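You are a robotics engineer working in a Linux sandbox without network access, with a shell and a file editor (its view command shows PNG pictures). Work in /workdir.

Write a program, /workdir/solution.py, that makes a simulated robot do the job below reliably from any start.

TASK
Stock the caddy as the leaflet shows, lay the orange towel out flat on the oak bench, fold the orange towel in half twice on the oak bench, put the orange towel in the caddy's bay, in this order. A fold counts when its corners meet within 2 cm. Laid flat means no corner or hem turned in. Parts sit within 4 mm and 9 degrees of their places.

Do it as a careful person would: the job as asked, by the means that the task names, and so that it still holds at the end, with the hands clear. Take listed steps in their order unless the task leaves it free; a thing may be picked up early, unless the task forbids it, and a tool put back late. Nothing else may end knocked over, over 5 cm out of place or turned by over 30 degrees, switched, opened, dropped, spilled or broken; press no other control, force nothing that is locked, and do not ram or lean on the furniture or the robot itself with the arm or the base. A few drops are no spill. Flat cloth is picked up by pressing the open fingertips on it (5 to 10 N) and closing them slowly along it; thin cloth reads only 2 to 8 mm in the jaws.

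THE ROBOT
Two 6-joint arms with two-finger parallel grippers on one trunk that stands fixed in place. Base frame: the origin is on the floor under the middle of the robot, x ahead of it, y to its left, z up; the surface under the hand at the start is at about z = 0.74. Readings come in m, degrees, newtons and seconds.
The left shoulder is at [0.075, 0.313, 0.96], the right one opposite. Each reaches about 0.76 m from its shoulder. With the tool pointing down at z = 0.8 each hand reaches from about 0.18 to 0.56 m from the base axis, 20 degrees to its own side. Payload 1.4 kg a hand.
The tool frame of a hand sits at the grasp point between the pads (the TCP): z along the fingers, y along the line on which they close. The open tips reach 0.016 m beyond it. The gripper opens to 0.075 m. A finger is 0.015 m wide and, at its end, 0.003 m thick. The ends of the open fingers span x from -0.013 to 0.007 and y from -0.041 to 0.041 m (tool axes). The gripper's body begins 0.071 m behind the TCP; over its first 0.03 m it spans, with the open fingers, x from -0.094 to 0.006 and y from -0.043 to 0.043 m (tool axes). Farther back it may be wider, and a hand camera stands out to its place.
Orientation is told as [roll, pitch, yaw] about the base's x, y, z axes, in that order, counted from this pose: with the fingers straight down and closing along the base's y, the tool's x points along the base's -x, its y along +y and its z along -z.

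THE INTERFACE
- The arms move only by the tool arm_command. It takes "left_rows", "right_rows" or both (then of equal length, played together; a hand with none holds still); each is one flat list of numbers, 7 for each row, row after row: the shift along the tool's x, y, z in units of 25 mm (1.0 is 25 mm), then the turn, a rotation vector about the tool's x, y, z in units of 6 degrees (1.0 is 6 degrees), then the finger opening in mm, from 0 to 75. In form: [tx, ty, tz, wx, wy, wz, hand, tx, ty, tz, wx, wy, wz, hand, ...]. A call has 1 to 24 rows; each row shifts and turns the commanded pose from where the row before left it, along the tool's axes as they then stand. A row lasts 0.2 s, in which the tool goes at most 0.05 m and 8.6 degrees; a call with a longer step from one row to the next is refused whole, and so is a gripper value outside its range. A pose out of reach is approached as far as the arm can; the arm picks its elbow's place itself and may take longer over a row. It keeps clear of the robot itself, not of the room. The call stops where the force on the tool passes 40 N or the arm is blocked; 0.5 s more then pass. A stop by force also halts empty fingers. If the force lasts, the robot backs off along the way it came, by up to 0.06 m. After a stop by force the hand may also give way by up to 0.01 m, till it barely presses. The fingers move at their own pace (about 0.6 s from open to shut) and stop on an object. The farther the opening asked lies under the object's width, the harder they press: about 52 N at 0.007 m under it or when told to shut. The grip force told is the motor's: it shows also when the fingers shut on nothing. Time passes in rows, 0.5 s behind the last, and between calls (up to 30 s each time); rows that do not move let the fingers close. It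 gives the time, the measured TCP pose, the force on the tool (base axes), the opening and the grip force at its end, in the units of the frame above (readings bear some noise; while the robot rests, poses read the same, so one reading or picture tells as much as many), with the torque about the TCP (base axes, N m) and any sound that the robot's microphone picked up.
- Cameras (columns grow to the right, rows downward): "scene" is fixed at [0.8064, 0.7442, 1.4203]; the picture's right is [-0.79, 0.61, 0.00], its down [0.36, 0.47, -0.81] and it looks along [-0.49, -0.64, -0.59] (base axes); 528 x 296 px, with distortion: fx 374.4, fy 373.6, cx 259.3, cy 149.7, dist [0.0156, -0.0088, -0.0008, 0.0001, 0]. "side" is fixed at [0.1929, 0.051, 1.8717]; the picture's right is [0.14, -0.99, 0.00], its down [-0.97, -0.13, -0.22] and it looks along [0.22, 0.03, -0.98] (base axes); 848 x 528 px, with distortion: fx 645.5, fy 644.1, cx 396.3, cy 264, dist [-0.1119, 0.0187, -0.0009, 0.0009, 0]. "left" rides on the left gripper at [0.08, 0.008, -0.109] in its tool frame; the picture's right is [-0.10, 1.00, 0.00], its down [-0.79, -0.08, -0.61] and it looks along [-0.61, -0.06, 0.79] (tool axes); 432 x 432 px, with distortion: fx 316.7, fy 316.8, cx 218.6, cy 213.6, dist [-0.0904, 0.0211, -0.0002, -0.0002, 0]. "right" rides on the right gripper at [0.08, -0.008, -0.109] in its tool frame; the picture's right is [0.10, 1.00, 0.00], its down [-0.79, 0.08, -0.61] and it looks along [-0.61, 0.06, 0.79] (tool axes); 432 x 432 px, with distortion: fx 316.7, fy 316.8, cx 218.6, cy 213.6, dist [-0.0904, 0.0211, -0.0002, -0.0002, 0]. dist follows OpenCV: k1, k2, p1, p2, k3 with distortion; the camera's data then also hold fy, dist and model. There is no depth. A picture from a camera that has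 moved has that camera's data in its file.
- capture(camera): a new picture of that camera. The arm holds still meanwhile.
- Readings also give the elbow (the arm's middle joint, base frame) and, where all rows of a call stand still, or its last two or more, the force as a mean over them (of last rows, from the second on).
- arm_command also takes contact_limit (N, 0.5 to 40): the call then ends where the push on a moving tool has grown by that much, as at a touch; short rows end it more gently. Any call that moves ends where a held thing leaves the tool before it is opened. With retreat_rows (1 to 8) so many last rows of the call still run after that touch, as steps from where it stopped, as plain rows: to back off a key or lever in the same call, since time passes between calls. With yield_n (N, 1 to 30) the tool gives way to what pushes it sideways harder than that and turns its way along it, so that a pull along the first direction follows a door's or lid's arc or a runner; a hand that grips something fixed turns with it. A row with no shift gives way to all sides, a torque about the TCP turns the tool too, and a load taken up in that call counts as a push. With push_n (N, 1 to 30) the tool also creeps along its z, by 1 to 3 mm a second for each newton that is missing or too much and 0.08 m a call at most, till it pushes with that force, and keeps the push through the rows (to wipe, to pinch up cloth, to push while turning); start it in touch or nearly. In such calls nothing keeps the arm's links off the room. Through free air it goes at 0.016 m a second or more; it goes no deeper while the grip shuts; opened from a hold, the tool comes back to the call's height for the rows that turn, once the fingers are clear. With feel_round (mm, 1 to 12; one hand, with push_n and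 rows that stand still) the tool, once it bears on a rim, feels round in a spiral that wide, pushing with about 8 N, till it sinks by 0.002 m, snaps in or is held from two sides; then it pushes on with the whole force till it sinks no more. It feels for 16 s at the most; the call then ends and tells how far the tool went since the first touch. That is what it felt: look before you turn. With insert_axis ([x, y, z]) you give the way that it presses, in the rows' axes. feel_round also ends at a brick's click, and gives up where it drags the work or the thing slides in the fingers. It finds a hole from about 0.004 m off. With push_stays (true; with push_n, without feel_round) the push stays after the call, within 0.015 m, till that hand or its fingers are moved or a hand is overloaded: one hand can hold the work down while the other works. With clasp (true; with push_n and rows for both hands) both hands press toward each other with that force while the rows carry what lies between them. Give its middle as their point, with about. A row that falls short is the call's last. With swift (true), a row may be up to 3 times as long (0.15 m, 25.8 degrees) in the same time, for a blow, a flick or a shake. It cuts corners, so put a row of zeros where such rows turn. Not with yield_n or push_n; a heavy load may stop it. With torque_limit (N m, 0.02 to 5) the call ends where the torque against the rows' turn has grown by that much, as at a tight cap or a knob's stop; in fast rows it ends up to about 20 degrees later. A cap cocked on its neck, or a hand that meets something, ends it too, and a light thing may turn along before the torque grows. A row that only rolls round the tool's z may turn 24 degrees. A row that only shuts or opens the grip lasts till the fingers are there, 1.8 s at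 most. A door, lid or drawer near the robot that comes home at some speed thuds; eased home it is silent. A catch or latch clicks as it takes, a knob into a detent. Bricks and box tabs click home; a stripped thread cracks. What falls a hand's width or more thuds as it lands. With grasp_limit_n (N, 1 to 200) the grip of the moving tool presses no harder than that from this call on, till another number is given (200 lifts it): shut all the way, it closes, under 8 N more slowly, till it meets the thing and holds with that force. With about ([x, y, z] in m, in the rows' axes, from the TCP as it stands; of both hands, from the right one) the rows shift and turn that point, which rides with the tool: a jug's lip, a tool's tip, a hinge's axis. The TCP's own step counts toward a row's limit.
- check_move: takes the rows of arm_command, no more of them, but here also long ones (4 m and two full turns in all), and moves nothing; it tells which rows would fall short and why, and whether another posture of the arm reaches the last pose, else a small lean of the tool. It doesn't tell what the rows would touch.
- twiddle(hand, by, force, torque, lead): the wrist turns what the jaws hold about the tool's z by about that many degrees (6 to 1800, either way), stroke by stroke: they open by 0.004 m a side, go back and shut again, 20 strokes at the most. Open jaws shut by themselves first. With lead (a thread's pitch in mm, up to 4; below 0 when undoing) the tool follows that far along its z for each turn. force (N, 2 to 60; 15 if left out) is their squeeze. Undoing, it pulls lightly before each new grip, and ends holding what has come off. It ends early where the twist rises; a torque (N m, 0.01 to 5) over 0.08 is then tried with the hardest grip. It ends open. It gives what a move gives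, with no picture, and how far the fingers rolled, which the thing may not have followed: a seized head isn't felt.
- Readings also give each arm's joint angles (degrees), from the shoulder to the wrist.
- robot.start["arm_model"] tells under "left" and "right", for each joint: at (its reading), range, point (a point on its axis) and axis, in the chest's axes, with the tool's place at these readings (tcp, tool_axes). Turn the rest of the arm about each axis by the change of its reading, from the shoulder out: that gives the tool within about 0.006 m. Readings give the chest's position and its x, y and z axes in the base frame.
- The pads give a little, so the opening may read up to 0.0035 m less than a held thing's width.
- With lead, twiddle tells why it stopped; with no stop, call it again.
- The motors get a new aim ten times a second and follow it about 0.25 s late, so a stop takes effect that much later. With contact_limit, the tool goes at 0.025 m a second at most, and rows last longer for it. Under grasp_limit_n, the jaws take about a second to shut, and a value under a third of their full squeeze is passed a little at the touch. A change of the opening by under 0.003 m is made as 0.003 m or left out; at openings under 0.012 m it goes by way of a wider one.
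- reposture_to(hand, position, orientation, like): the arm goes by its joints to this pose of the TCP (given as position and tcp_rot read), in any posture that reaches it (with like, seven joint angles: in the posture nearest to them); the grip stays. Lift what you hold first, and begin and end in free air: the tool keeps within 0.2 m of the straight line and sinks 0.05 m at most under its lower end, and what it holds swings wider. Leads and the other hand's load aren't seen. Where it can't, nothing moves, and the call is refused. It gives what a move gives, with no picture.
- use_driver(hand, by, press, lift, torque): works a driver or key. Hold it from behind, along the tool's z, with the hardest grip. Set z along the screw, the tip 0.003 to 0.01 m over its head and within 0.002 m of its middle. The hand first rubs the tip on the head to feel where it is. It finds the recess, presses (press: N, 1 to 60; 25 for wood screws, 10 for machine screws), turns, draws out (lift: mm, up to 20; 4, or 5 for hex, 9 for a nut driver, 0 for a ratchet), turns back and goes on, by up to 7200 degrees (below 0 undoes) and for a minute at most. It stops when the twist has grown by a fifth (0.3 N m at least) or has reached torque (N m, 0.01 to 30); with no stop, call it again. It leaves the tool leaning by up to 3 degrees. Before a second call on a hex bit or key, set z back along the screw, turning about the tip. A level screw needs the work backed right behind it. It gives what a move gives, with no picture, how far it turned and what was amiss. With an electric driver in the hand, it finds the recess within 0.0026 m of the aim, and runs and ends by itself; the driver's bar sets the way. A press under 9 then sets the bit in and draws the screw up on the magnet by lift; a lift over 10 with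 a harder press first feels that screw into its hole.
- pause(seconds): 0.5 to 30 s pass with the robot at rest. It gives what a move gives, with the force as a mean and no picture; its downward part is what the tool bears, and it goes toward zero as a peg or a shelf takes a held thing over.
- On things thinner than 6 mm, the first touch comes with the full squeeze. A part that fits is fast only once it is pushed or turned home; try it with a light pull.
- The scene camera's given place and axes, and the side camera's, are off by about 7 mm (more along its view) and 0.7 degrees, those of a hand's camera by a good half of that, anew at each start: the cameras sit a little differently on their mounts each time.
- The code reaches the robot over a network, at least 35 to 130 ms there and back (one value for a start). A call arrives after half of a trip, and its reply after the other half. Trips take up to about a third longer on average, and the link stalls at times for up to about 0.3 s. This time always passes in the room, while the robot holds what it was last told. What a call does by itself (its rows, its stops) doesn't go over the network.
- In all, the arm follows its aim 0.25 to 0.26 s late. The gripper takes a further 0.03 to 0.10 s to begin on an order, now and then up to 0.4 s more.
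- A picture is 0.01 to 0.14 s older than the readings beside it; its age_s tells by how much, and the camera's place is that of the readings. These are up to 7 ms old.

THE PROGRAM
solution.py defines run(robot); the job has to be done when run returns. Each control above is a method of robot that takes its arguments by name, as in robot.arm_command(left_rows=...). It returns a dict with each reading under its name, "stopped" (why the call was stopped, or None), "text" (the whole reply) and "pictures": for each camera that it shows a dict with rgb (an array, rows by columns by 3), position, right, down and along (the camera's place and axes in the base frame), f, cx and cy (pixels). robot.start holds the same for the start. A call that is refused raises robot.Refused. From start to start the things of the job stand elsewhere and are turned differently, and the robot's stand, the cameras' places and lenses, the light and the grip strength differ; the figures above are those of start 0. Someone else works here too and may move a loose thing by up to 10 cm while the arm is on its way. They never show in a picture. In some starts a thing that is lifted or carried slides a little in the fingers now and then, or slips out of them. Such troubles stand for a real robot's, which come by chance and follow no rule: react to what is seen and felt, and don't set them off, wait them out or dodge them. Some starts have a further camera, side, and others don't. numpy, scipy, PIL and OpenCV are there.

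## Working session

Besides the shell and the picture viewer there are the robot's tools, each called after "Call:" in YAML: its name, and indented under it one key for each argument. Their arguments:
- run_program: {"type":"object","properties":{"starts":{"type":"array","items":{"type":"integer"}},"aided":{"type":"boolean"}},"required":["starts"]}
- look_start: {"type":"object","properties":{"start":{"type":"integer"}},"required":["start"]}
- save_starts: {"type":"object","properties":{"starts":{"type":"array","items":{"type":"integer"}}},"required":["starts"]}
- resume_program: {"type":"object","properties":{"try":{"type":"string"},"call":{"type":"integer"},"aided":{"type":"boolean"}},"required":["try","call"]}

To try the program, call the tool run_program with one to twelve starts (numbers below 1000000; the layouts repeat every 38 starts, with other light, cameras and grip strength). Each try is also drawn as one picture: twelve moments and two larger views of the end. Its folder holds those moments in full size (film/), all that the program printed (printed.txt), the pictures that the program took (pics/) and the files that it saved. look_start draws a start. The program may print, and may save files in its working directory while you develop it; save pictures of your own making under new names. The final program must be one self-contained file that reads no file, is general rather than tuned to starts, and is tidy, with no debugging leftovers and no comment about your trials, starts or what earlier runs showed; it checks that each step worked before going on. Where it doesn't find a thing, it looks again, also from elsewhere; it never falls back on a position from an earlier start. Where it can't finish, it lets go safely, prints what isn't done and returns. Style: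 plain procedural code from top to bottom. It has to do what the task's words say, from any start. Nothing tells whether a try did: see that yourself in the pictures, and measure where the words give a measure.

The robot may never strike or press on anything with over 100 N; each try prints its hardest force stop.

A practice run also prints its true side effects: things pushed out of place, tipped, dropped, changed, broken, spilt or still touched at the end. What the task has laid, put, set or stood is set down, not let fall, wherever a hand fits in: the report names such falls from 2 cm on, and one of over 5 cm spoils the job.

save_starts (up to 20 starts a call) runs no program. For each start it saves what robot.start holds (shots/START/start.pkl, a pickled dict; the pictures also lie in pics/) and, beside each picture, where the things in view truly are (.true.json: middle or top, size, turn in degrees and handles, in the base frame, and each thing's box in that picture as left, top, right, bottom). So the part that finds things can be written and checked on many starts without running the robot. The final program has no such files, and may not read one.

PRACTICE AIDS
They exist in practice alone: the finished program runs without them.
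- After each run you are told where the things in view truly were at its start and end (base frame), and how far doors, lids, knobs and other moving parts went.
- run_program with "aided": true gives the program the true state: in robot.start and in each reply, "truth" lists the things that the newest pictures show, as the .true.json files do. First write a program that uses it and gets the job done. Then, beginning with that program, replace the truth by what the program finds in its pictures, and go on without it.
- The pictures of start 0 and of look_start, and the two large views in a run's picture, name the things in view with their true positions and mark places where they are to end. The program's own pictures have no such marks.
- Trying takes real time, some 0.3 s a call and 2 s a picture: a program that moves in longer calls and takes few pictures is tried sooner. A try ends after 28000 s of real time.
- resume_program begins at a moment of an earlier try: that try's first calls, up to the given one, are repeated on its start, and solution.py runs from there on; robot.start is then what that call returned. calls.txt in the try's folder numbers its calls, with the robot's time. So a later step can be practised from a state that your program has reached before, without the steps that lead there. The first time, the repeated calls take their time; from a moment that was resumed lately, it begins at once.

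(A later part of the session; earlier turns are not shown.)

```bash
cd /workdir && cat src/towel.py | sed -n 400,760p
```

```text
        state["things"]["tray"], state["grip"]["left"] = tray, 40.0
        travel("left", hold_pose(above(hold, 0.04)))
        lead([{"left": above(hold, 0.004)}], 0.008)
        settle("left", hold_pose(hold)[0], 0.0015)
        set_grip(["left"], 0.0, grasp_limit_n=200)
        log('tray held', width_now('left'), state['reply']['left_contact_force']); look('left')  #dev
        lead([{"left": shifted(hold_now("left"), shift + 0.001 * UP)}], 0.008, touching=True)
        look('left')  #dev
        set_grip(["left"], 0.03)
        lead([{"left": above(hold_now("left"), 0.05)}], 0.01)
        tray["at"] = goal
        if see_tray() and np.linalg.norm(state["things"]["tray"]["at"] - goal) < 0.015:
            return True
    return False


def make_room():
    """Chooses the patch for the towel, and slides the tray aside if it leaves too little room."""
    seen = "tray" in state["things"] and see_tray()
    merit, *patch = best_patch()
    if seen and merit < GOOD - 0.5:
        tray = state["things"].pop("tray")
        better, *wider = best_patch()
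        state["things"]["tray"] = tray
        if better > merit + 0.5:
            state["tray home"] = tray["at"]
            places = [tray["at"] + [0, y, 0] for y in np.arange(0.02, max(0.03, state["left end"] - 0.06 - tray["at"][1]), 0.01)]
            slide_tray(max(places, key=lambda at: min(gap_to_box(dict(tray, at=at), TRAY_HALF, TRAY_TOP, patch_points(*wider)).min(), 0.045)))
            merit, *patch = best_patch()
    log('patch', merit, patch)  #dev
    return patch


# ---------------------------------------------------------------- laying flat
# Two corners are pinched, and the towel is hung from them, drawn taut and led down a slope, so that its free end lands
# first. From a heap that leaves a hem straight, and hung by a whole hem the towel lies flat.

CORNER_PINCHES = ((0.05, 0.008), (0.06, 0.012), (0.07, 0.014))
LEAST_SPAN = 0.2


def slope_to(middle, way):
    """The points of the slope on which a hanging towel is laid on the patch, clear of the leaflet and of the bench's edge."""
    top, foot = -0.19, 0.135
    if way[0] > 0.7:
        top = max(top, 0.235 - middle[0])
    if way[0] < -0.7:
        top = next((along for along in np.arange(top, -0.12, 0.005) if gaps(np.array([middle + along * way + side * cross(UP, way) for side in (-0.15, 0.15)]),
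                                                                          ("bench", "towel", "tray", "caddy") + SUPPLIES).min() > 0.035), -0.12)
        foot = min(top + 0.325, middle[0] - max(state["front"] + 0.035, 0.25))
    return [middle + top * way + 0.337 * UP] + [middle + (top + part * (foot - top)) * way + (0.29 - 0.285 * part) * UP for part in (0, 0.25, 0.55, 0.88, 1)]


def plan_hanging(cloth, a, b, ahead, opening, margin):
    """The holds at these two corners, after their merit, and the way that the towel is then laid."""
    plans = [(-math.inf, None, None)]
    for corners, way in (({"left": b, "right": a}, ahead), ({"left": a, "right": b}, -ahead)):
        yaw = bearing(corners["left"] - corners["right"]) - 90
        if abs(wrap(yaw - bearing(ahead))) < 115:
            merit, holds = best_station({hand: hold_options(hand, pinch_places(cloth, corners[hand], yaw - 12 * side, opening, margin), 15, LOW_TILTS, opening)
                                         for hand, side in SIDES.items()})
            plans.append((merit - 0.01 * abs(wrap(yaw - bearing(ahead))), holds, way))
    return max(plans, key=lambda plan: plan[0])


def hang_and_lay(holds, way, middle, ahead, opening):
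    """Hangs the towel from the holds and lays it on the patch, the held hem facing that way."""
    chord, start = (holds["left"] - holds["right"])[:3], (holds["left"] + holds["right"])[:3] / 2
    span, turn = np.linalg.norm(chord), wrap(bearing(ahead) + 90 - bearing(chord))
    turns = {hand: np.clip(wrap(hold[3] + turn - bearing(ahead)), -50, 50) + bearing(ahead) - hold[3] for hand, hold in holds.items()}
    slope, left = slope_to(middle, way), cross(UP, ahead)

    def pair(point, width, part=1.0):
        return station({hand: np.array([*(point + side * width / 2 * heading(bearing(chord) + part * turn)), holds[hand][3] + part * turns[hand], 25, 0]) for hand, side in SIDES.items()})

    pivot = np.array([0.42, 0.6 * middle[1], CLOTH_Z])
    done = carry([pair(start + min(1.0, 2 * part) * (pivot - start) + height * UP, span - 0.01 * part, part)
                  for part, height in ((0.0, 0.06), (0.25, 0.16), (0.5, 0.23), (0.75, 0.28), (1.0, 0.31))] + [pair(slope[0], span - 0.01)], THINNEST, 0.02)
    snap('hung', ('scene',))  #dev
    if done:
        top = pair(slope[0], span + 0.02)
        for wanted in np.arange(span, 0.45, 0.012):
            lead([{hand: shifted(top[hand], side * (wanted - span - 0.02) / 2 * left) for hand, side in SIDES.items()}], touching=True)
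            taut = np.linalg.norm((hold_now("left") - hold_now("right"))[:3])
            log('span', round(wanted, 3), round(taut, 4), width_now('left'), width_now('right'))  #dev
            if wanted - taut > 0.011 or not has_cloth(holds, THINNEST):
                break
        snap('taut', ('scene',))  #dev
        done = carry([pair(point, min(taut, SIDE)) for point in slope[1:]], -1, 0.02)
        snap('lain', ('scene',))  #dev
    if done:
        release({hand: side * left for hand, side in SIDES.items()}, opening, 0.022, way)
    else:
        put_down(holds)
    note_towel(middle, ahead)


def draw_out(cloth, facing, middle, opening, margin):
    """One hand takes the corner that faces this way and draws the towel out long across the patch. False if it catches nothing."""
    plans = []
    for turn in (0, 90, 180, 270):
        corner = cloth["outline"][np.argmax(cloth["outline"] @ heading(facing + turn))]
        for hand in OTHER:
            merit, hold = hold_options(hand, pinch_places(cloth, corner, bearing(corner - ARM_BASE[hand]), opening, margin), 15, LOW_TILTS, opening)[0]
            plans.append((min(merit, 0.1 * merit) - 0.01 * turn, hand, hold))
    _, hand, hold = max(plans, key=lambda plan: plan[0])
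    log('draw out', hand, hold.round(3))  #dev
    if not pinch({hand: hold}, opening, 8, np.zeros(3), THINNEST):
        return False
    way = heading(90 * SIDES[hand])
    slope = [np.array([*point, bearing(point - ARM_BASE[hand]), 20, 0]) for point in slope_to(np.array([0.42, *middle[1:]]), way)]
    lifted = [shifted(hold, part * (slope[0] - hold)[:3] * [1, 1, 0] + height * UP) for part, height in ((0, 0.08), (0.1, 0.22), (0.3, 0.32))]
    if carry([station({hand: step}) for step in lifted + slope], THINNEST, 0.02):
        release({hand: way}, opening)
    else:
        put_down([hand])
    note_towel(middle)
    return True


def corner_pairs(cloth, facing, held):
    """Pairs of corners to hang the towel by, after their faults: whole hems, best the far one but not the one last held, and the outermost corners to each side."""
    pairs = [(fault + np.interp(out[0], (-1, 0, 1), (2, 4, 0)) + 6 * (held is not None and out @ held > 0.7), a, b) for fault, a, b in whole_hems(cloth) for out in [cross(unit(b - a), UP)]]
    points = np.array([corner["at"] for corner in corners_of(cloth)] if len(corners_of(cloth)) > 2 else cloth["outline"])
    for quarter in range(4):
        ends = [points[np.argmax(points @ np.array([heading(facing + 90 * quarter + side) for side in (-spread, spread)]).T, axis=0)] for spread in (45, 65, 85)]
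        pairs += [(11 + 2 * quarter, a, b) for a, b in ends if np.linalg.norm(b - a) > LEAST_SPAN][:1]
    return sorted(pairs, key=lambda pair: pair[0])


def plan_laying(cloth, facing, held, missed, ahead):
    """The best holds to hang the towel by, and the way to lay it, or None if the hands can't well take any. Pairs that were missed come last."""
    opening, margin = CORNER_PINCHES[len(missed) % 3]
    plans = []
    for fault, a, b in corner_pairs(cloth, facing, held):
        fault += 4 * sum(np.linalg.norm((a + b) / 2 - place) < 0.04 for place in missed[1:])
        if not plans or 0.3 * GOOD - fault > max(plan[0] for plan in plans):
            merit, holds, way = plan_hanging(cloth, a, b, ahead, opening, margin)
            plans += [(min(merit, 0.3 * merit) - fault, holds, way)] * bool(merit > -5)
            log('pair', round(fault, 1), a[:2].round(3), b[:2].round(3), round(merit, 1), holds and {h[0]: v[[0, 1, 3, 4]].round(3).tolist() for h, v in holds.items()})  #dev
    return max(plans, key=lambda plan: plan[0], default=(0, None, None))[1:]


def lay_flat(middle, ahead):
    """Spreads the towel on the patch. Gives it as it is then seen, or None."""
    missed, held = [], None
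    for count in range(16):
        cloth = see_towel()
        if not cloth or (is_flat(cloth) and cloth["area"] > (1.008 - 0.003 * count) * SIDE ** 2 and np.linalg.norm(cloth["middle"] - middle) < 0.04):
            return cloth
        opening, margin = CORNER_PINCHES[len(missed) % 3]
        holds, way = plan_laying(cloth, 15 + 90 * (count - len(missed)), held, missed, ahead)
        if not holds or len(missed) > 3:
            missed, held = [] if draw_out(cloth, 45 + 90 * count, middle, opening, margin) else missed + [cloth["middle"]], None
        elif felt := pinch(holds, opening, 8, np.zeros(3), THINNEST):
            snap('pinched', ('scene',))  #dev
            hang_and_lay(felt, way, middle, ahead, opening)
            missed, held = [], way
        else:
            missed.append((holds["left"] + holds["right"])[:3] / 2)
    return None


# ---------------------------------------------------------------- folding
# A hem is pinched across, with the outer finger on the bench just beyond it, so that only a curl stands in the jaws.
# It is carried over in an arc, and the hand leans on to lay that curl out flat.

ARC = ((0.14, 0.045), (0.37, 0.08), (0.63, 0.08), (0.84, 0.05), (0.97, 0.012), (1.0, 0.0))
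PLY, BEYOND = 0.006, 0.005
# By the number of layers: the opening, the push, how much lower the outer fingertip stands, and the least that the shut jaws read when they hold them all.
PINCHES = {1: (0.048, 7, 0.0035, THINNEST), 2: (0.056, 12, 0.0075, 0.0053), 4: (0.066, 12, 0.013, 0.0135)}


def leaning(yaw, way, angle):
    """The lean that lays the hand over toward the way."""
    return -angle * float(heading(yaw + 90) @ way)


def edge_options(hand, cloth, points, outward, twists, layers, opening):
    """Holds across the towel's edge at one of these points and with one of these twists, the first liked best."""
    step, places = PINCHES[layers][2], []
    for rank, point in enumerate(points):
        edge = point + np.clip(depth_in(cloth, [point])[0], -0.01, 0.01) * outward
        for order, twist in enumerate(twists):
            out = heading(bearing(outward) + twist)
            middle = np.array([*(edge + (BEYOND / (out @ outward) - opening / 2) * out)[:2], BENCH_Z + step / 2])
            places += [(0.8 * rank + 0.6 * order, middle, yaw, leaning(yaw, out, math.degrees(step / opening))) for yaw in wrap(bearing(out) + np.array([-90, 90]))]
    return hold_options(hand, places, 10, LOW_TILTS, opening)


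def mirrored(vector, way):
    return vector - 2 * (vector @ way) * way


def arc(holds, ends, way, parts):
    """The stations on which the hands carry a hem over to the ends."""
    stations = []
    for part, height in parts:
        wishes = {}
        for hand, hold in holds.items():
            yaw = hold[3] + part * wrap(bearing(mirrored(heading(hold[3]), way)) - hold[3])
            wishes[hand] = np.array([*(hold[:3] + part * (ends[hand] - hold[:3]) + height * UP), yaw, min(hold[4], 20), leaning(yaw, way, 35 * part)])
        stations.append(station(wishes))
    return stations


def turn_over(holds, ends, way, layers, opening, edges):
    """Carries the held hem over to lie at the ends. On the way each hand looks at the edges, rows of two ends and the way outward, that it is to meet."""
    least = 0.7 * PINCHES[layers][3]
    ends = {hand: np.array([*end[:2], holds[hand][2] + 2 * layers * PLY]) for hand, end in ends.items()}
    done = carry(arc(holds, ends, way, ARC[:4]), least)
    if done:
        for hand in holds:
            view, moved = look(hand), np.zeros(3)
            for start, end, outward in edges[hand]:
                moved += edge_shift(view, start + moved, end + moved, outward) * outward
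            ends[hand] = ends[hand] + moved
        snap('over', ('scene',))  #dev
        stations = arc(holds, ends, way, ARC[4:])
        done = carry(stations, least, 0.01)
    if not done:
        put_down(holds)
        return
    for hand, hold in stations[-1].items():
        settle(hand, hold_pose(hold)[0], 0.002)
        log('down', hand, np.round(hold_now(hand), 4), np.round(hold, 4)); look(hand)  #dev
    snap('down', ('scene',))  #dev
    release({hand: way for hand in holds}, opening, 0.03)


def fold_once(cloth, misses):
    """Both hands take the far corners and lay them on the near ones. False if they don't catch them.

    The top layer is laid a little to the right: it is the inner one of the second fold, and then comes out longer on the left."""
    box = box_of(cloth)
    near, far = (dict(zip(("right", "left"), sorted(part, key=lambda corner: corner[1]))) for part in np.split(box[np.argsort(box[:, 0])], 2))
    way = unit(sum(near.values()) - sum(far.values()))
    outward = {hand: unit(far[hand] - far[OTHER[hand]]) for hand in far}
    opening, force, _, least = PINCHES[1]
    opening += 0.006 * misses
    merit, holds = best_station({hand: edge_options(hand, cloth, far[hand] - np.outer((0.01, 0.025, 0.045), outward[hand]), -way, side * np.array([45, 37, 55, 30]), 1, opening) for hand, side in SIDES.items()})
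    log('fold1', round(merit, 1), holds)  #dev
    holds = pinch(holds, opening, force, way, least)
    if holds:
        log('holds', holds); snap('1pinched', ('scene',))  #dev
        ends = {hand: near[hand] + mirrored(hold[:3] - far[hand], way) + 0.002 * way + 0.003 * outward[hand] + 0.006 * outward["right"] for hand, hold in holds.items()}
        edges = {hand: [(corner - 0.02 * outward[hand], corner - 0.06 * outward[hand], way), (corner - 0.006 * way, corner - 0.04 * way, outward[hand])] for hand, corner in near.items()}
        note_towel(box.mean(0) + SIDE / 4 * way, way, (SIDE / 4, SIDE / 2))
        turn_over(holds, ends, way, 1, opening, edges)
    return bool(holds)


def fold_again(cloth, misses):
    """One hand takes the strip's left end and lays it on the right end. False if it doesn't catch both layers."""
    box = box_of(cloth)
    met, taken = (part[np.argsort(part[:, 0])] for part in np.split(box[np.argsort(box[:, 1])], 2))
    way, plans = unit(met.mean(0) - taken.mean(0)), []
    opening, force, _, least = PINCHES[2]
    opening += 0.006 * misses
    first = (0.078, 0.058, 0.042)[layout() % 3]  #dev
    for hand in OTHER:
        merit, hold = edge_options(hand, cloth, taken[0] + np.outer((first, 0.078), unit(taken[1] - taken[0])), -way, (0, -12, 12), 2, opening)[0]
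        ends = [(0.06 * (30 - lean), met[0] + mirrored(hold[:3] - taken[0], way) + 0.025 * UP, hold[3], leaning(hold[3], way, lean)) for lean in (30, 15, 0)]
        plans.append((min(merit, hold_options(hand, ends, 10, LOW_TILTS)[0][0]), hand, hold))
    log('fold2', first, [(round(p[0], 1), p[1], p[2].round(3)) for p in plans])  #dev
    _, hand, hold = max(plans, key=lambda plan: plan[0])
    holds = pinch({hand: hold}, opening, force, way, least)
    if holds:
        log('holds', holds); snap('2pinched', ('scene',))  #dev
        note_towel(box.mean(0) + SIDE / 4 * way, way, (SIDE / 4, SIDE / 4))
        turn_over(holds, {hand: met[0] + mirrored(holds[hand][:3] - taken[0], way) + 0.004 * way}, way, 2, opening, {hand: [(met[0], met[1], way)]})
    return bool(holds)


# ---------------------------------------------------------------- stowing
# The folded towel is pinched across the side where its four hems lie, so that none of them can slide. It hangs from there,
# is carried over the supplies and led down a ramp into the bay, so that its last fold lands first.

HANGING = 0.16
RAMP = ((0.0, 0.19), (-0.08, 0.17), (-0.085, 0.135), (-0.04, 0.085), (0.005, 0.04), (0.02, 0.024))


def bay_middle():
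    caddy = state["things"]["caddy"]
    return np.array([*(caddy["at"] + caddy["axes"][:, :2] @ BAY_MIDDLE[:2])[:2], CADDY_FLOOR])


def plan_stowing(cloth, opening):
    """The right hand's way with the folded towel, after its merit: the holds from its hems up, those on the ramp, and the way that the hems face now and then."""
    box = box_of(cloth)
    hems = box[np.argsort(box[:, 1])[:2]]
    outward, along, plans = unit(hems.mean(0) - box.mean(0)), bearing(state["things"]["caddy"]["axes"][:, 0]), []
    for merit, hold in edge_options("right", cloth, [hems.mean(0)], outward, (0,), 4, opening)[:12]:
        lifted = [shifted(hold, height * UP - back * outward) * [1, 1, 1, 1, 1, 0] for back, height in ((0.03, 0.08), (0.05, 0.17))]
        merit = min(merit, 2 * ease("right", lifted[-1]) + 4)
        for quarter, more in ((quarter, more) for quarter in range(4) for more in (0, -12, 12)):
            way = heading(along + 90 * quarter)
            turn = wrap(bearing(way) - bearing(outward))
            ramp = [np.array([*(bay_middle() + ahead * way + height * UP), hold[3] + turn, hold[4] + more, 0]) for ahead, height in RAMP]
            least = min(ease("right", ramp[0]), ease("right", ramp[1]), ease("right", ramp[-1], opening))
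            plans.append((merit + min(least, 4 * least) - 0.01 * abs(turn) - 2 * (quarter % 2) - 0.15 * abs(more), [hold] + lifted, ramp, outward, way))
    return max(plans, key=lambda plan: plan[0])


def over_supplies(start, end):
    """The stations on which the hanging towel passes over the supplies that stand between these two holds."""
    line = np.linspace(start[:2], end[:2], 20)
    tops = [CADDY_FLOOR + HEIGHTS[name] for name in SUPPLIES if np.linalg.norm(line - hole_of(name)[:2], axis=1).min() < 0.125]
    return [station({"right": np.array([*point, max(tops) + HANGING, start[3], start[4], 0])}, (0, -15, 15, -30, 30, -50, 50)) for point in line[[0, 10, 19]]] if tops else []


def stow(cloth, misses):
    """The right hand carries the twice folded towel into the caddy's bay. False if it doesn't catch all the layers."""
    opening, force, _, least = PINCHES[4]
    opening = (0.066, 0.056, 0.073)[layout() // 3 % 3]  #dev
    opening = min(opening + 0.004 * misses, 0.074)
    merit, (hold, *lifted), ramp, outward, way = plan_stowing(cloth, opening)
    log('stow', opening, round(merit, 1), hold.round(3), way.round(2), ramp[0].round(3))  #dev
    if not pinch({"right": hold}, opening, force, -outward, least if misses < 2 else least / 2):
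        return False
    snap('3pinched', ('scene',)); look('right')  #dev
    done = carry([{"right": step} for step in lifted], least / 2)
    snap('3up', ('scene',)); look('right')  #dev
    done = done and carry(over_supplies(lifted[-1], ramp[0]) + [{"right": ramp[0]}], least / 2, 0.02)
    snap('3over', ('scene',)); look('right')  #dev
    if done and carry([{"right": step} for step in ramp[1:]], least / 2, 0.01):
        snap('3down', ('scene',)); look('right')  #dev
        release({"right": way}, opening)
        note_towel(bay_middle(), way, (SIDE / 4, SIDE / 4))
    else:
        put_down(["right"])
    return True


def see_stowed():
    """The towel as the right hand sees it in the bay, or None."""
    park("left")
    state["grip"]["right"] = 75.0
    views = [look_at("right", bay_middle(), turn, tilt, 0.33) for turn, tilt in ((0, -15), (-50, -10), (50, -10))]
    return cloth_map([view for view in views if view], bay_middle(), CADDY_FLOOR + 2 * PLY) if any(views) else None


def is_stowed(cloth):
    """Whether the towel lies folded within the bay."""
    reach = np.abs(((cloth["outline"] - bay_middle()) @ state["things"]["caddy"]["axes"])[:, :2]).max(0)
    log('bay', (reach - BAY_HALF).round(3))  #dev
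    return (reach < BAY_HALF + 0.006).all() and is_packet(cloth)


def is_strip(cloth):
    """Whether the towel shows as folded in half, corner on corner."""
    return shows_as(cloth, (0.144, SIDE - 0.017), (0.168, SIDE + 0.022)) and not creased(cloth, 0.026)


def is_packet(cloth):
    """Whether the towel shows as folded in half twice, corner on corner."""
    return shows_as(cloth, 0.135, 0.185) and not creased(cloth, 0.034)
```

```bash
cd /workdir && cat src/job.py src/dev.py mk.sh && cat src/move.py
```

```text
# ---------------------------------------------------------------- the job

def see_caddy():
    """Finds the caddy anew."""
    park("left")
    for turn, tilt in ((0, 10), (45, 10)):
        view = look_at("right", np.mean([hole_of(name) for name in SUPPLIES], axis=0), turn, tilt, 0.3)
        seen = view and spot(view, "caddy")
        log('caddy', truth_of(seen) if seen else None)  #dev
        if seen:
            record(view, seen, 0.008)
            return True
    return look_for("caddy")


def fold_twice(cloth):
    """Folds the flat towel. Gives it as it is then seen, or None if a fold doesn't come right."""
    for fold, before, after, layers in ((fold_once, is_flat, is_strip, 2), (fold_again, is_strip, is_packet, 4)):
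        for misses in range(4):
            fold(cloth, misses)
            cloth = see_towel(BENCH_Z + layers * PLY / 1.5)
            if not cloth or not before(cloth):
                break
        mark('fold%d' % (layers // 2))  #dev
        if not cloth or not after(cloth):
            return None
    return cloth


def stow_towel(cloth):
    """Puts the folded towel into the bay. False if it doesn't then lie there folded."""
    for misses in range(4):
        see_caddy()
        if stow(cloth, misses):
            cloth = see_stowed()
            snap('end', ('scene',))  #dev
            if cloth and is_stowed(cloth):
                return True
        cloth = see_towel(BENCH_Z + 4 * PLY / 1.5)
        if not cloth or not is_packet(cloth) or gap_to_box(state["things"]["caddy"], CADDY_HALF, CADDY_TOP, cloth["outline"]).min() < 0:
            break
    return False


def do_job():
    """Gives what could not be done, or None."""
    if not survey():
        return "the caddy and the supplies were not found, so nothing is done"
    log('survey', layout(), {n: truth_of(t) for n, t in state['things'].items() if n in PROFILES or n == 'caddy'}, state.get('front'))  #dev
    for name in SUPPLIES:
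        state['busy'] = name  #dev
        done = stock(name)
        log('STOCK', name, done, true_miss(name))  #dev
    mark('stocked')  #dev
    see_caddy()
    middle, ahead = make_room()
    mark('room')  #dev
    undone = None
    for _ in range(3):
        cloth = lay_flat(middle, ahead)
        mark('laid')  #dev
        folded = cloth and fold_twice(cloth)
        undone = "the towel is not laid flat" if not cloth else "the towel is not folded" if not folded else None if stow_towel(folded) else "the towel is not stowed"
        log('ROUND', undone)  #dev
        if not undone or not cloth:
            break
    if "tray home" in state:
        see_tray()
        slide_tray(state["tray home"])
    return undone


def run(robot):
    begin(robot)
    print(do_job() or "done")
    for hand in OTHER:
        park(hand)


import pickle, time, traceback
LOG = []
NM = dict(blue='blue screen spray', red='red air blower', white='white swab tube', yellow='yellow key brush', green='green gel tub', purple='purple lube bottle', pink='pink keycap puller', caddy='grey cleaning caddy', towel='orange towel', tray='beige supplies tray')
TRUTH = {}
np.set_printoptions(suppress=True, legacy='1.25', linewidth=300)
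def log(*a):
    with open('log.txt', 'a') as f: print('%d' % state.get('reply', {}).get('time', 0), '#%d' % len(LOG), *a, file=f)
def extra():
    return ' | '.join(l[:260] for l in state['reply']['text'].split('\n') if not l.startswith(('left_', 'right_', 'time', 'chest', 'left joint', 'right joint', 'stopped')) and l.strip() and 'truth' not in l[:20])
def keep(view, reply):
    for t in reply.get('truth') or []:
        o = TRUTH.get(t['name'])
        if o and 'centre' in t and 'centre' in o and np.linalg.norm(np.subtract(t['centre'], o['centre'])) > 0.008 and t['name'] != NM.get(state.get('busy')):
            log('MOVED', t['name'], o['centre'], t['centre'], t.get('tilt'))
        TRUTH[t['name']] = t
    LOG.append(dict({k: view[k] for k in ('K', 'dist', 't', 'R', 'hand', 'joints', 'opening', 'tool')}, png=cv2.imencode('.png', view['rgb'])[1], truth=reply.get('truth'),
                    held=state['held'][view['hand']], things={n: {k: v for k, v in t.items()} for n, t in state['things'].items()}, unknowns=dict(state['unknowns'])))
def truth_of(t):
    T = TRUTH.get(NM[t['name']])
    o = 'm%.2f n%d ' % (t['match'], len(t['edges'][0])) if 'match' in t else ''
    if not T: return o + str(np.round(t['at'], 3))
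    c = t['at'] + (t['axes'][:, 2] * HEIGHTS[t['name']] / 2 if t['name'] in HEIGHTS else -0.014 * UP)
    return o + 'err' + str(np.round((c - T['centre']) * 1000, 1)) + ' tilt %s' % T.get('tilt')
def true_miss(name):
    T, C = TRUTH.get(NM[name]), TRUTH.get(NM['caddy'])
    if not T or not C: return ''
    h = np.array(C['centre']) + rot(UP * np.radians(C['yaw'])) @ [RINGS[name][0], RINGS[name][1], 0.014 + HEIGHTS[name] / 2]
    return 'miss' + str(np.round((T['centre'] - h) * 1000, 1)) + ' tilt %s' % T.get('tilt')
def save():
    pickle.dump(dict(log=LOG, snaps=SNAPS, cloths=CLOTHS, state={k: v for k, v in state.items() if k not in ('robot', 'reply')}), open('log.pkl', 'wb'))
def mark(name):
    state['reply'] = state['robot'].arm_command(left_rows=STILL + [state['grip']['left']])
    log('MARK', name, state['reply']['time'])
    pickle.dump({k: v for k, v in state.items() if k not in ('robot',)} | dict(reply={k: v for k, v in state['reply'].items() if k != 'pictures'}), open(name + '.pkl', 'wb'))
LAYOUTS = {0: [0.407, -0.29], 1: [0.46, -0.345], 2: [0.507, -0.415], 3: [0.332, -0.326], 4: [0.535, -0.339], 5: [0.473, -0.293], 6: [0.451, -0.374], 7: [0.446, -0.377], 8: [0.414, -0.446], 9: [0.554, -0.425], 10: [0.499, -0.39], 11: [0.321, -0.293], 12: [0.472, -0.315], 13: [0.524, -0.368], 14: [0.444, -0.334], 15: [0.419, -0.312], 16: [0.461, -0.405], 17: [0.462, -0.335], 18: [0.511, -0.36], 19: [0.46, -0.437], 20: [0.478, -0.295], 21: [0.419, -0.318], 22: [0.439, -0.261], 23: [0.428, -0.438], 24: [0.416, -0.301], 25: [0.391, -0.383], 26: [0.465, -0.442], 27: [0.451, -0.306], 28: [0.369, -0.373], 29: [0.449, -0.355], 30: [0.365, -0.455], 31: [0.466, -0.382], 32: [0.475, -0.305], 33: [0.497, -0.355], 34: [0.469, -0.28], 35: [0.455, -0.198], 36: [0.455, -0.452], 37: [0.543, -0.425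]}
def layout():
    c = state['things']['caddy']['at'][:2]
    return min(LAYOUTS, key=lambda i: np.linalg.norm(c - LAYOUTS[i]))
def snap(tag, cams=('side', 'scene')):
    if tag == 'seen' and state['reply']['time'] > CAP: raise TimeoutError('cap')
    for c in cams:
        r = state['robot'].capture(camera=c)
        for t in r.get('truth') or []: TRUTH[t['name']] = t
        SNAPS.append((tag, c, cv2.imencode('.png', r['pictures'][c]['rgb'])[1]))
    T = TRUTH.get(NM['towel'])
    if T: log('TOWEL', tag, (np.array(T['own_corners']) * 1000).round().astype(int).tolist(), T['lies_open'], T['top_z'], {k: v for k, v in T.items() if k not in ('name', 'centre', 'corners', 'own_corners', 'lies_open', 'top_z', 'box')} or '')
SNAPS = []; CLOTHS = []; CAP = 1750
job = run
def run(robot):
    t0 = time.time()
    try:
        job(robot)
    except Exception:
        log(traceback.format_exc()); print('CRASH')
    log('END real', round(time.time() - t0), 'cpu', round(time.process_time()))
    save()
cat src/kin.py src/cam.py src/see.py prof.py src/see2.py src/cal.py src/bench.py src/move.py src/survey.py src/stock.py $(ls src/towel.py 2>/dev/null) ${1:-src/job.py} src/dev.py > solution.py; python -m py_compile solution.py


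# ---------------------------------------------------------------- moving
# Rows are steps from the commanded pose, which is kept in state["aim"]. Friction holds each joint back by its
# lag, so the aim leads by that much along the way the joint last turned.

LAG = np.array([0.3, 0.8, 0.55, 0.4, 0.35, 0.35])
STIFFNESS = np.radians([80, 80, 80, 10, 10, 10])
BACKLASH = np.array([0.1, 0, 0, 0, 0, 0])
STILL = [0.0] * 6


def read_pose(hand):
    reply = state["reply"]
    return np.array(reply[hand + "_position"]), Rotation.from_euler("xyz", reply[hand + "_tcp_rot"], degrees=True).as_matrix() @ TOOL_DOWN


def joints_now(hand):
    return joints_for(hand, *read_pose(hand)) + state["loose"][hand]


def tool_now(hand):
    return true_pose(hand, joints_now(hand))


def width_now(hand):
    return state["reply"][hand + "_grip_width"]


def play(rows, **options):
    """Plays rows, a list for each hand; tells why they were stopped, if they were."""
    for first in range(0, len(next(iter(rows.values()))), 24):
        flat = {hand + "_rows": [float(x) for row in part[first:first + 24] for x in row] for hand, part in rows.items()}
        before = {hand: joints_now(hand) for hand in rows}
        state["reply"] = state["robot"].arm_command(**flat, **options)
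        for hand in rows:
            state["loose"][hand] = np.clip(before[hand] - joints_for(hand, *read_pose(hand)), -BACKLASH, BACKLASH)
        if state["reply"]["stopped"]:
            for hand in rows:
                state["aim"][hand] = read_pose(hand)
            return state["reply"]["stopped"]
    return None


def command(paths, touching=False, opening=None):
    """Leads each hand through its list of joint readings; the lists are equally long. The fingers go evenly to the opening, if one is given."""
    aims, runs = {}, {}
    for hand, path in paths.items():
        last, way, runs[hand] = joints_now(hand), state["way"][hand], np.zeros(6)
        aims[hand] = [state["aim"][hand]]
        for q in path:
            moving = np.abs(q - last) > 0.06
            turned = np.where(moving, np.sign(q - last), way)
            runs[hand] = np.where(turned == way, runs[hand], 0) + np.abs(q - last) * moving
            way, last = turned, np.where(moving, q, last)
            aims[hand].append(pose_for(hand, q + LAG * way))
        state["way"][hand], state["aim"][hand] = way, aims[hand][-1]
    rows = {hand: [] for hand in paths}
    for k in range(len(path)):
        steps = {hand: (a[k + 1][0] - a[k][0], rotvec(a[k][1].T @ a[k + 1][1])) for hand, a in aims.items()}
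        count = max(int(max(np.linalg.norm(shift) / 0.048, np.linalg.norm(turn) / 0.145)) + 1 for shift, turn in steps.values())
        for hand, (shift, turn) in steps.items():
            for part in range(count):
                axes = aims[hand][k][1] @ rot(turn * part / count)
                rows[hand].append([*(shift @ axes / count / 0.025), *(np.degrees(turn) / count / 6), state["grip"][hand]])
    for hand in paths:
        rows[hand].append(STILL + [state["grip"][hand]])
        if opening:
            rows[hand] = [row[:6] + [1000 * width] for row, width in zip(rows[hand], np.linspace(width_now(hand), opening, len(rows[hand])))]
            state["grip"][hand] = 1000 * opening
    stopped = play(rows)
    for hand, path in paths.items():
        if not stopped and not touching:
            state["loose"][hand] = np.where(runs[hand] > 0.6, -BACKLASH * state["way"][hand], state["loose"][hand])
            q, aimed = joints_now(hand), joints_for(hand, *state["aim"][hand])
            missed = np.linalg.norm(pose_for(hand, q)[0] - pose_for(hand, path[-1])[0]) > 0.02
            state["aim"][hand] = pose_for(hand, np.where((runs[hand] > 0.4) | missed, q + LAG * state["way"][hand], aimed))
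        log('move', hand[0], len(rows[hand]), 't' * touching, np.round(tool_now(hand)[0], 4), np.round((tool_now(hand)[0] - true_pose(hand, path[-1])[0]) * 1000, 1), round(width_now(hand) * 1000, 1), stopped or '', extra())  #dev
    return stopped


def set_grip(hands, opening, **options):
    for hand in hands:
        state["grip"][hand] = opening * 1000.0
    return play({hand: [STILL + [opening * 1000.0]] for hand in hands}, **options)


def levers(hand, point):
    """How a point of the tool moves for each degree of each joint."""
    q = joints_now(hand)
    places = np.array([p + R @ point for p, R in (pose_for(hand, q + 0.1 * e) for e in np.eye(7, 6, -1))])
    return (places[1:] - places[0]).T / 0.1


def aim_at(hand, q, count=1):
    """Takes the aim to these joint readings in so many rows. Gives how far the tool went."""
    before, start, rows = joints_now(hand), tool_now(hand)[0], []
    count = max(count, steps_between(state["aim"][hand], pose_for(hand, q), 0.03))
    for between in np.linspace(joints_for(hand, *state["aim"][hand]), q, count + 1)[1:]:
        (p, R), aim = state["aim"][hand], pose_for(hand, between)
        rows.append([*((aim[0] - p) @ R / 0.025), *(np.degrees(rotvec(R.T @ aim[1])) / 6), state["grip"][hand]])
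        state["aim"][hand] = aim
    play({hand: rows + [STILL + [state["grip"][hand]]]})
    turned = joints_now(hand) - before
    state["way"][hand] = np.where(np.abs(turned) > 0.08, np.sign(turned), state["way"][hand])
    log('nudge', hand[0], np.round((tool_now(hand)[0] - start) * 1000, 1), np.round(state['reply'][hand + '_contact_force'], 1), state['reply']['stopped'] or '')  #dev
    return tool_now(hand)[0] - start


def nudge(hand, down, aside=(0, 0, 0)):
    """Lowers the aim by a small step and shifts it with the least turn of the joints. Gives how far the tool went."""
    p, R = state["aim"][hand]
    point = state["held"][hand]["at"] if state["held"][hand] else np.zeros(3)
    return aim_at(hand, joints_for(hand, p - down * UP, R) + np.linalg.pinv(levers(hand, point)) @ aside)


def bearing_down(hand, point, force):
    """The aim, as joint readings, at which the tool's point bears straight down with this force."""
    turns = -force * np.degrees(levers(hand, point)[2]) / STIFFNESS
    return joints_now(hand) + turns + np.clip(turns, -LAG, LAG)


def press(hand, point, force):
    """Bears down on what the tool's point touches. Gives how far the tool went."""
    return aim_at(hand, bearing_down(hand, point, force), 2)


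def poses_between(a, b, count):
    turn = rotvec(a[1].T @ b[1])
    return [(a[0] + (b[0] - a[0]) * k / count, a[1] @ rot(turn * k / count)) for k in range(1, count + 1)]


def steps_between(a, b, step):
    return int(max(np.linalg.norm(b[0] - a[0]) / step, np.linalg.norm(rotvec(a[1].T @ b[1])) / 0.12)) + 1


def straight(hand, a, b, step):
    return [read_joints(hand, *pose) for pose in poses_between(a, b, steps_between(a, b, step))]


def by_joints(hand, a, b, step):
    count = int(max(np.abs(b - a).max() / 6.5, np.linalg.norm(pose_for(hand, a)[0] - pose_for(hand, b)[0]) / step)) + 1
    return [a + (b - a) * k / count for k in range(1, count + 1)]


def slide(hand, goal, step=0.02):
    """Moves the tool in a straight line."""
    return command({hand: straight(hand, tool_now(hand), goal, step)})


def settle(hand, place, within):
    """Corrects the tool's place till it is within so much of the one wanted."""
    for _ in range(6):
        off = place - tool_now(hand)[0]
        if np.linalg.norm(off * [1, 1, 0.6]) < within:
            break
        nudge(hand, 0.0, np.clip(off, -0.004, 0.004))


def look(hand):
    picture = state["robot"].capture(camera=hand)
    view = hand_view(hand, picture["pictures"][hand], width_now(hand))
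    view["joints"] = view["joints"] + state["loose"][hand]
    place_view(view)
    keep(view, picture)  #dev
    return view


# ---------------------------------------------------------------- keeping clear

ENVELOPES = {"yellow": [(0.078, 0.012), (0.108, 0.0165)], "white": [(0.086, 0.016)], "red": [(0.074, 0.025), (0.086, 0.017), (0.128, 0.005)],
             "blue": [(0.09, 0.018), (0.128, 0.0105)], "pink": [(0.108, 0.011)], "purple": [(0.055, 0.0135), (0.084, 0.0085)], "green": [(0.056, 0.026)]}
HAND_BALLS = np.array([[-0.044, 0, -0.125, 0.04], [0.088, 0, -0.118, 0.026], [-0.005, 0, -0.003, 0.02]]
                      + [[x, side * y, z, r] for side in (-1, 1) for x, y, z, r in ((-0.045, 0.075, -0.07, 0.03), (-0.06, 0.02, -0.04, 0.022))])
WALL_Y = -0.6


@functools.lru_cache(None)
def gripper_balls(millimetres):
    """The gripper as balls in tool axes, rows of place and radius: first the two blades, then the rest."""
    half, blades = millimetres / 2000.0, []
    for back in np.linspace(0, 0.058, 7):
        low, high = max(-0.09, -0.009 - 1.45 * back), 0.007 - 0.09 * back
        for s in np.linspace(-1, 1, 2 + int((high - low) / 0.016)):
            thick = 0.003 + back * (0.12 + 0.26 * (1 - s * s))
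            blades += [[(low + high + s * (high - low)) / 2, side * y, 0.016 - back, 0.0] for side in (-1, 1) for y in (half, half + thick)]
    outer = max(0.046, half + 0.024)
    rest = [[x, y, z, 0.004] for x in (-0.09, -0.067, -0.044, -0.021, 0.002) for y in np.linspace(-outer, outer, 9) for z in (-0.066, -0.097)]
    rest += [[x, y, -0.048, 0.004] for x in (-0.07, -0.044, -0.018) for y in (-outer, -half - 0.014, half + 0.014, outer)]
    rest += [[-0.044, 0, z, 0.042] for z in (-0.125, -0.16, -0.19)] + [[x, 0, -0.128, 0.009] for x in (0.0, 0.015, 0.03, 0.045, 0.06)]
    return np.array(blades), np.array(rest + [[0.088, 0, -0.118, 0.03]])


def supply_balls(thing):
    angle = np.linspace(0, 2 * math.pi, 8, endpoint=False)
    heights = np.linspace(0, HEIGHTS[thing["name"]], 6)
    radii = [next(r for top, r in ENVELOPES[thing["name"]] if top >= h - 1e-6) for h in heights]
    own = np.array([[r * math.cos(a), r * math.sin(a), h] for h, r in zip(heights, radii) for a in angle])
    return np.column_stack([thing["at"] + own @ thing["axes"].T, np.zeros(len(own))])


def outside(a, b):
    """Distance from a body, given the distances beyond two of its faces that meet squarely."""
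    return np.hypot(np.maximum(a, 0), np.maximum(b, 0)) + np.minimum(np.maximum(a, b), 0)


def gap_to_supply(thing, points):
    own = (points - thing["at"]) @ thing["axes"]
    out = np.hypot(own[:, 0], own[:, 1])
    return np.min([outside(out - r, np.maximum(own[:, 2] - top, -own[:, 2])) for top, r in ENVELOPES[thing["name"]]], axis=0)


def gap_to_box(thing, half, top, points):
    own = np.abs((points - thing["at"]) @ thing["axes"])
    return outside(outside(own[:, 0] - half[0], own[:, 1] - half[1]), points[:, 2] - top)


def gaps(points, without=()):
    """Distance of each point from all that stands about, but for what is named in without."""
    found = [points[:, 1] - WALL_Y, outside(points[:, 0] - 0.14, points[:, 2] - 0.93)]
    if "bench" not in without:
        found.append(points[:, 2] - BENCH_Z)
    for name, thing in state["things"].items():
        if name in without:
            continue
        if name in PROFILES:
            found.append(gap_to_supply(thing, points))
        elif name == "leaflet":
            x, y, z = ((points - thing["at"]) @ thing["axes"]).T
            face = np.max([z * math.cos(LEAFLET_SLOPE) - x * math.sin(LEAFLET_SLOPE), z - LEAFLET_TOP, x - 0.22], axis=0)
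            found.append(outside(face, np.abs(y) - LEAFLET_HALF) - 0.006)
        elif name == "caddy":
            in_bay = np.min(BAY_HALF - np.abs(((points - thing["at"]) @ thing["axes"])[:, :2] - BAY_MIDDLE[:2]), axis=1)
            found.append(np.maximum(gap_to_box(thing, CADDY_HALF, CADDY_TOP, points), np.minimum(in_bay, points[:, 2] - CADDY_FLOOR)))
        else:
            half, top = (TRAY_HALF, TRAY_TOP) if name == "tray" else (thing["half"], thing["top"])
            found.append(gap_to_box(thing, half, top, points))
    return np.min(found, axis=0)


def arm_parts(hand, pose, q):
    """The elbow, the wrist, and the way of the link beyond the wrist."""
    out = heading(q[0])
    upper, link = (math.sin(a) * out + math.cos(a) * UP for a in np.radians([q[1], q[1] + q[2] + q[3]]))
    return ARM_BASE[hand] + SHOULDER_OUT * out + UPPER_ARM * upper, pose[0] - pose[1] @ WRIST_TO_TCP - WRIST_LINK * link, link


def arm_balls(hand, q):
    """The forearm, the wrist's motors and the gripper as a few balls, rows of place and radius."""
    p, R = pose_for(hand, q)
    elbow, wrist, link = arm_parts(hand, (p, R), q)
    hinge = cross(link, heading(q[0] + 90))
    arm = [[*(elbow + part * (wrist - elbow)), 0.035] for part in (0, 0.25, 0.5, 0.75)]
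    arm += [[*(wrist + along * link + out * hinge), r] for along, out, r in ((0, 0, 0.055), (0.037, 0.06, 0.035), (0.074, 0.006, 0.036), (0.074, 0.066, 0.038))]
    return np.vstack([arm, np.column_stack([p + HAND_BALLS[:, :3] @ R.T, HAND_BALLS[:, 3]])])


def apart(a, b):
    """The distance between two sets of balls."""
    return float((np.linalg.norm(a[:, None, :3] - b[:, :3], axis=2) - a[:, None, 3] - b[:, 3]).min())


def clearance(hand, pose, opening, held=None, without=(), q=None):
    """The least distance of the hand, its forearm and what it holds from anything else."""
    p, R = pose
    balls = np.vstack(gripper_balls(round(opening * 1000)) + ((supply_balls(held),) if held else ()))
    elbow, wrist, _ = arm_parts(hand, pose, joints_for(hand, p, R) if q is None else q)
    points = np.vstack([p + balls[:, :3] @ R.T, wrist + np.linspace(0, 0.8, 5)[:, None] * (elbow - wrist)])
    camera = points[len(balls) - (len(supply_balls(held)) if held else 0) - 1]
    own_arm = np.linalg.norm((camera - ARM_BASE[hand])[:2]) - 0.085
    return min(float((gaps(points, without) - np.append(balls[:, 3], [0.045] * 5)).min()), own_arm)


def within_reach(hand, pose):
    return min(joint_margin(read_joints(hand, *pose)), joints_for(hand, *pose)[2] - JOINT_LOW[2] + 6)


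def raised(hand, pose, z):
    """The pose at height z or above, drawn toward the arm as far as its reach needs."""
    p = np.array([pose[0][0], pose[0][1], max(z, pose[0][2])])
    for _ in range(12):
        if z <= pose[0][2] or within_reach(hand, (p, pose[1])) > 0:
            break
        p = p + 0.015 * unit((ARM_BASE[hand] - p) * [1, 1, 0])
    return p, pose[1]


def travel(hand, goal, without=()):
    """Takes the hand to the goal by the lowest way that keeps clear of everything."""
    start, held = tool_now(hand), state["held"][hand]
    opening, step = max(width_now(hand), state["grip"][hand] / 1000.0), 0.028 if held else 0.04
    ends = [(pose[0], clearance(hand, pose, opening, held, without)) for pose in (start, goal)]
    best, other = None, arm_balls(OTHER[hand], joints_now(OTHER[hand]))
    for lift in np.arange(0, 0.25, 0.03):
        z = min(start[0][2], goal[0][2]) + lift
        up, over = raised(hand, start, z), raised(hand, goal, z)
        first, second = read_joints(hand, *up), read_joints(hand, *over)
        path = straight(hand, start, up, 0.02) + [first] if z > start[0][2] + 0.005 else []
        path += by_joints(hand, first, second, step)
        path += [second] + straight(hand, over, goal, 0.02) if z > goal[0][2] + 0.005 else [read_joints(hand, *goal)]
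        spare = 1.0
        for q in by_halves(path):
            pose = true_pose(hand, q)
            need = min([0.025] + [gap + 0.25 * np.linalg.norm(pose[0] - p) for p, gap in ends]) - 0.003
            spare = min(spare, clearance(hand, pose, opening, held, without, q) - need, (joint_margin(q) + 3) / 500, apart(arm_balls(hand, q), other) - 0.008)
        if best is None or spare > best[0]:
            best = spare, path
        if spare >= 0:
            break
    log('travel', hand[0], round(lift, 2), round(best[0], 3), np.round([e[1] for e in ends], 3))  #dev
    return command({hand: best[1]})


def by_halves(path):
    return path + [(a + b) / 2 for a, b in zip(path, path[1:])]


def park(hand):
    side = np.sign(ARM_BASE[hand][1])
    if side * tool_now(hand)[0][1] < 0.36 or tool_now(hand)[0][2] < 0.93:
        travel(hand, (np.array([0.29, side * 0.39, 0.97]), tool_axes(side * 15, 0)))


def lookout(hand, target, turn, tilt, distance):
    """A clear pose from which the hand's camera sees the target, near the wanted turn from the arm's way, tilt and distance."""
    place, _ = mount_of(hand)
    yaw, best = bearing(target - ARM_BASE[hand]), None
    options = [(abs(more) + 0.7 * abs(lean) + 200 * farther + 40 * (1 - part), more, lean, farther, part) for more in (0, 10, 20, 30, 40)
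               for lean in (0, -12, 12) for farther in (0, 0.04, 0.09, 0.15) for part in (1.0, 0.5)]
    for _, more, lean, farther, part in sorted(options):
        R = tool_axes(yaw + part * turn, tilt + more, lean)
        pose = target - R @ (place + (distance + farther) * unit([-0.38, -0.04 * np.sign(place[1]), 0.92])), R
        if within_reach(hand, pose) > 2 and clearance(hand, pose, state["grip"][hand] / 1000.0, state["held"][hand]) > state["berth"]:
            best = pose
            break
    return best


def look_at(hand, target, turn=0, tilt=0, distance=0.28):
    pose = lookout(hand, np.asarray(target, float), turn, tilt, distance)
    if pose is None:
        return None
    travel(hand, pose)
    return look(hand)
```

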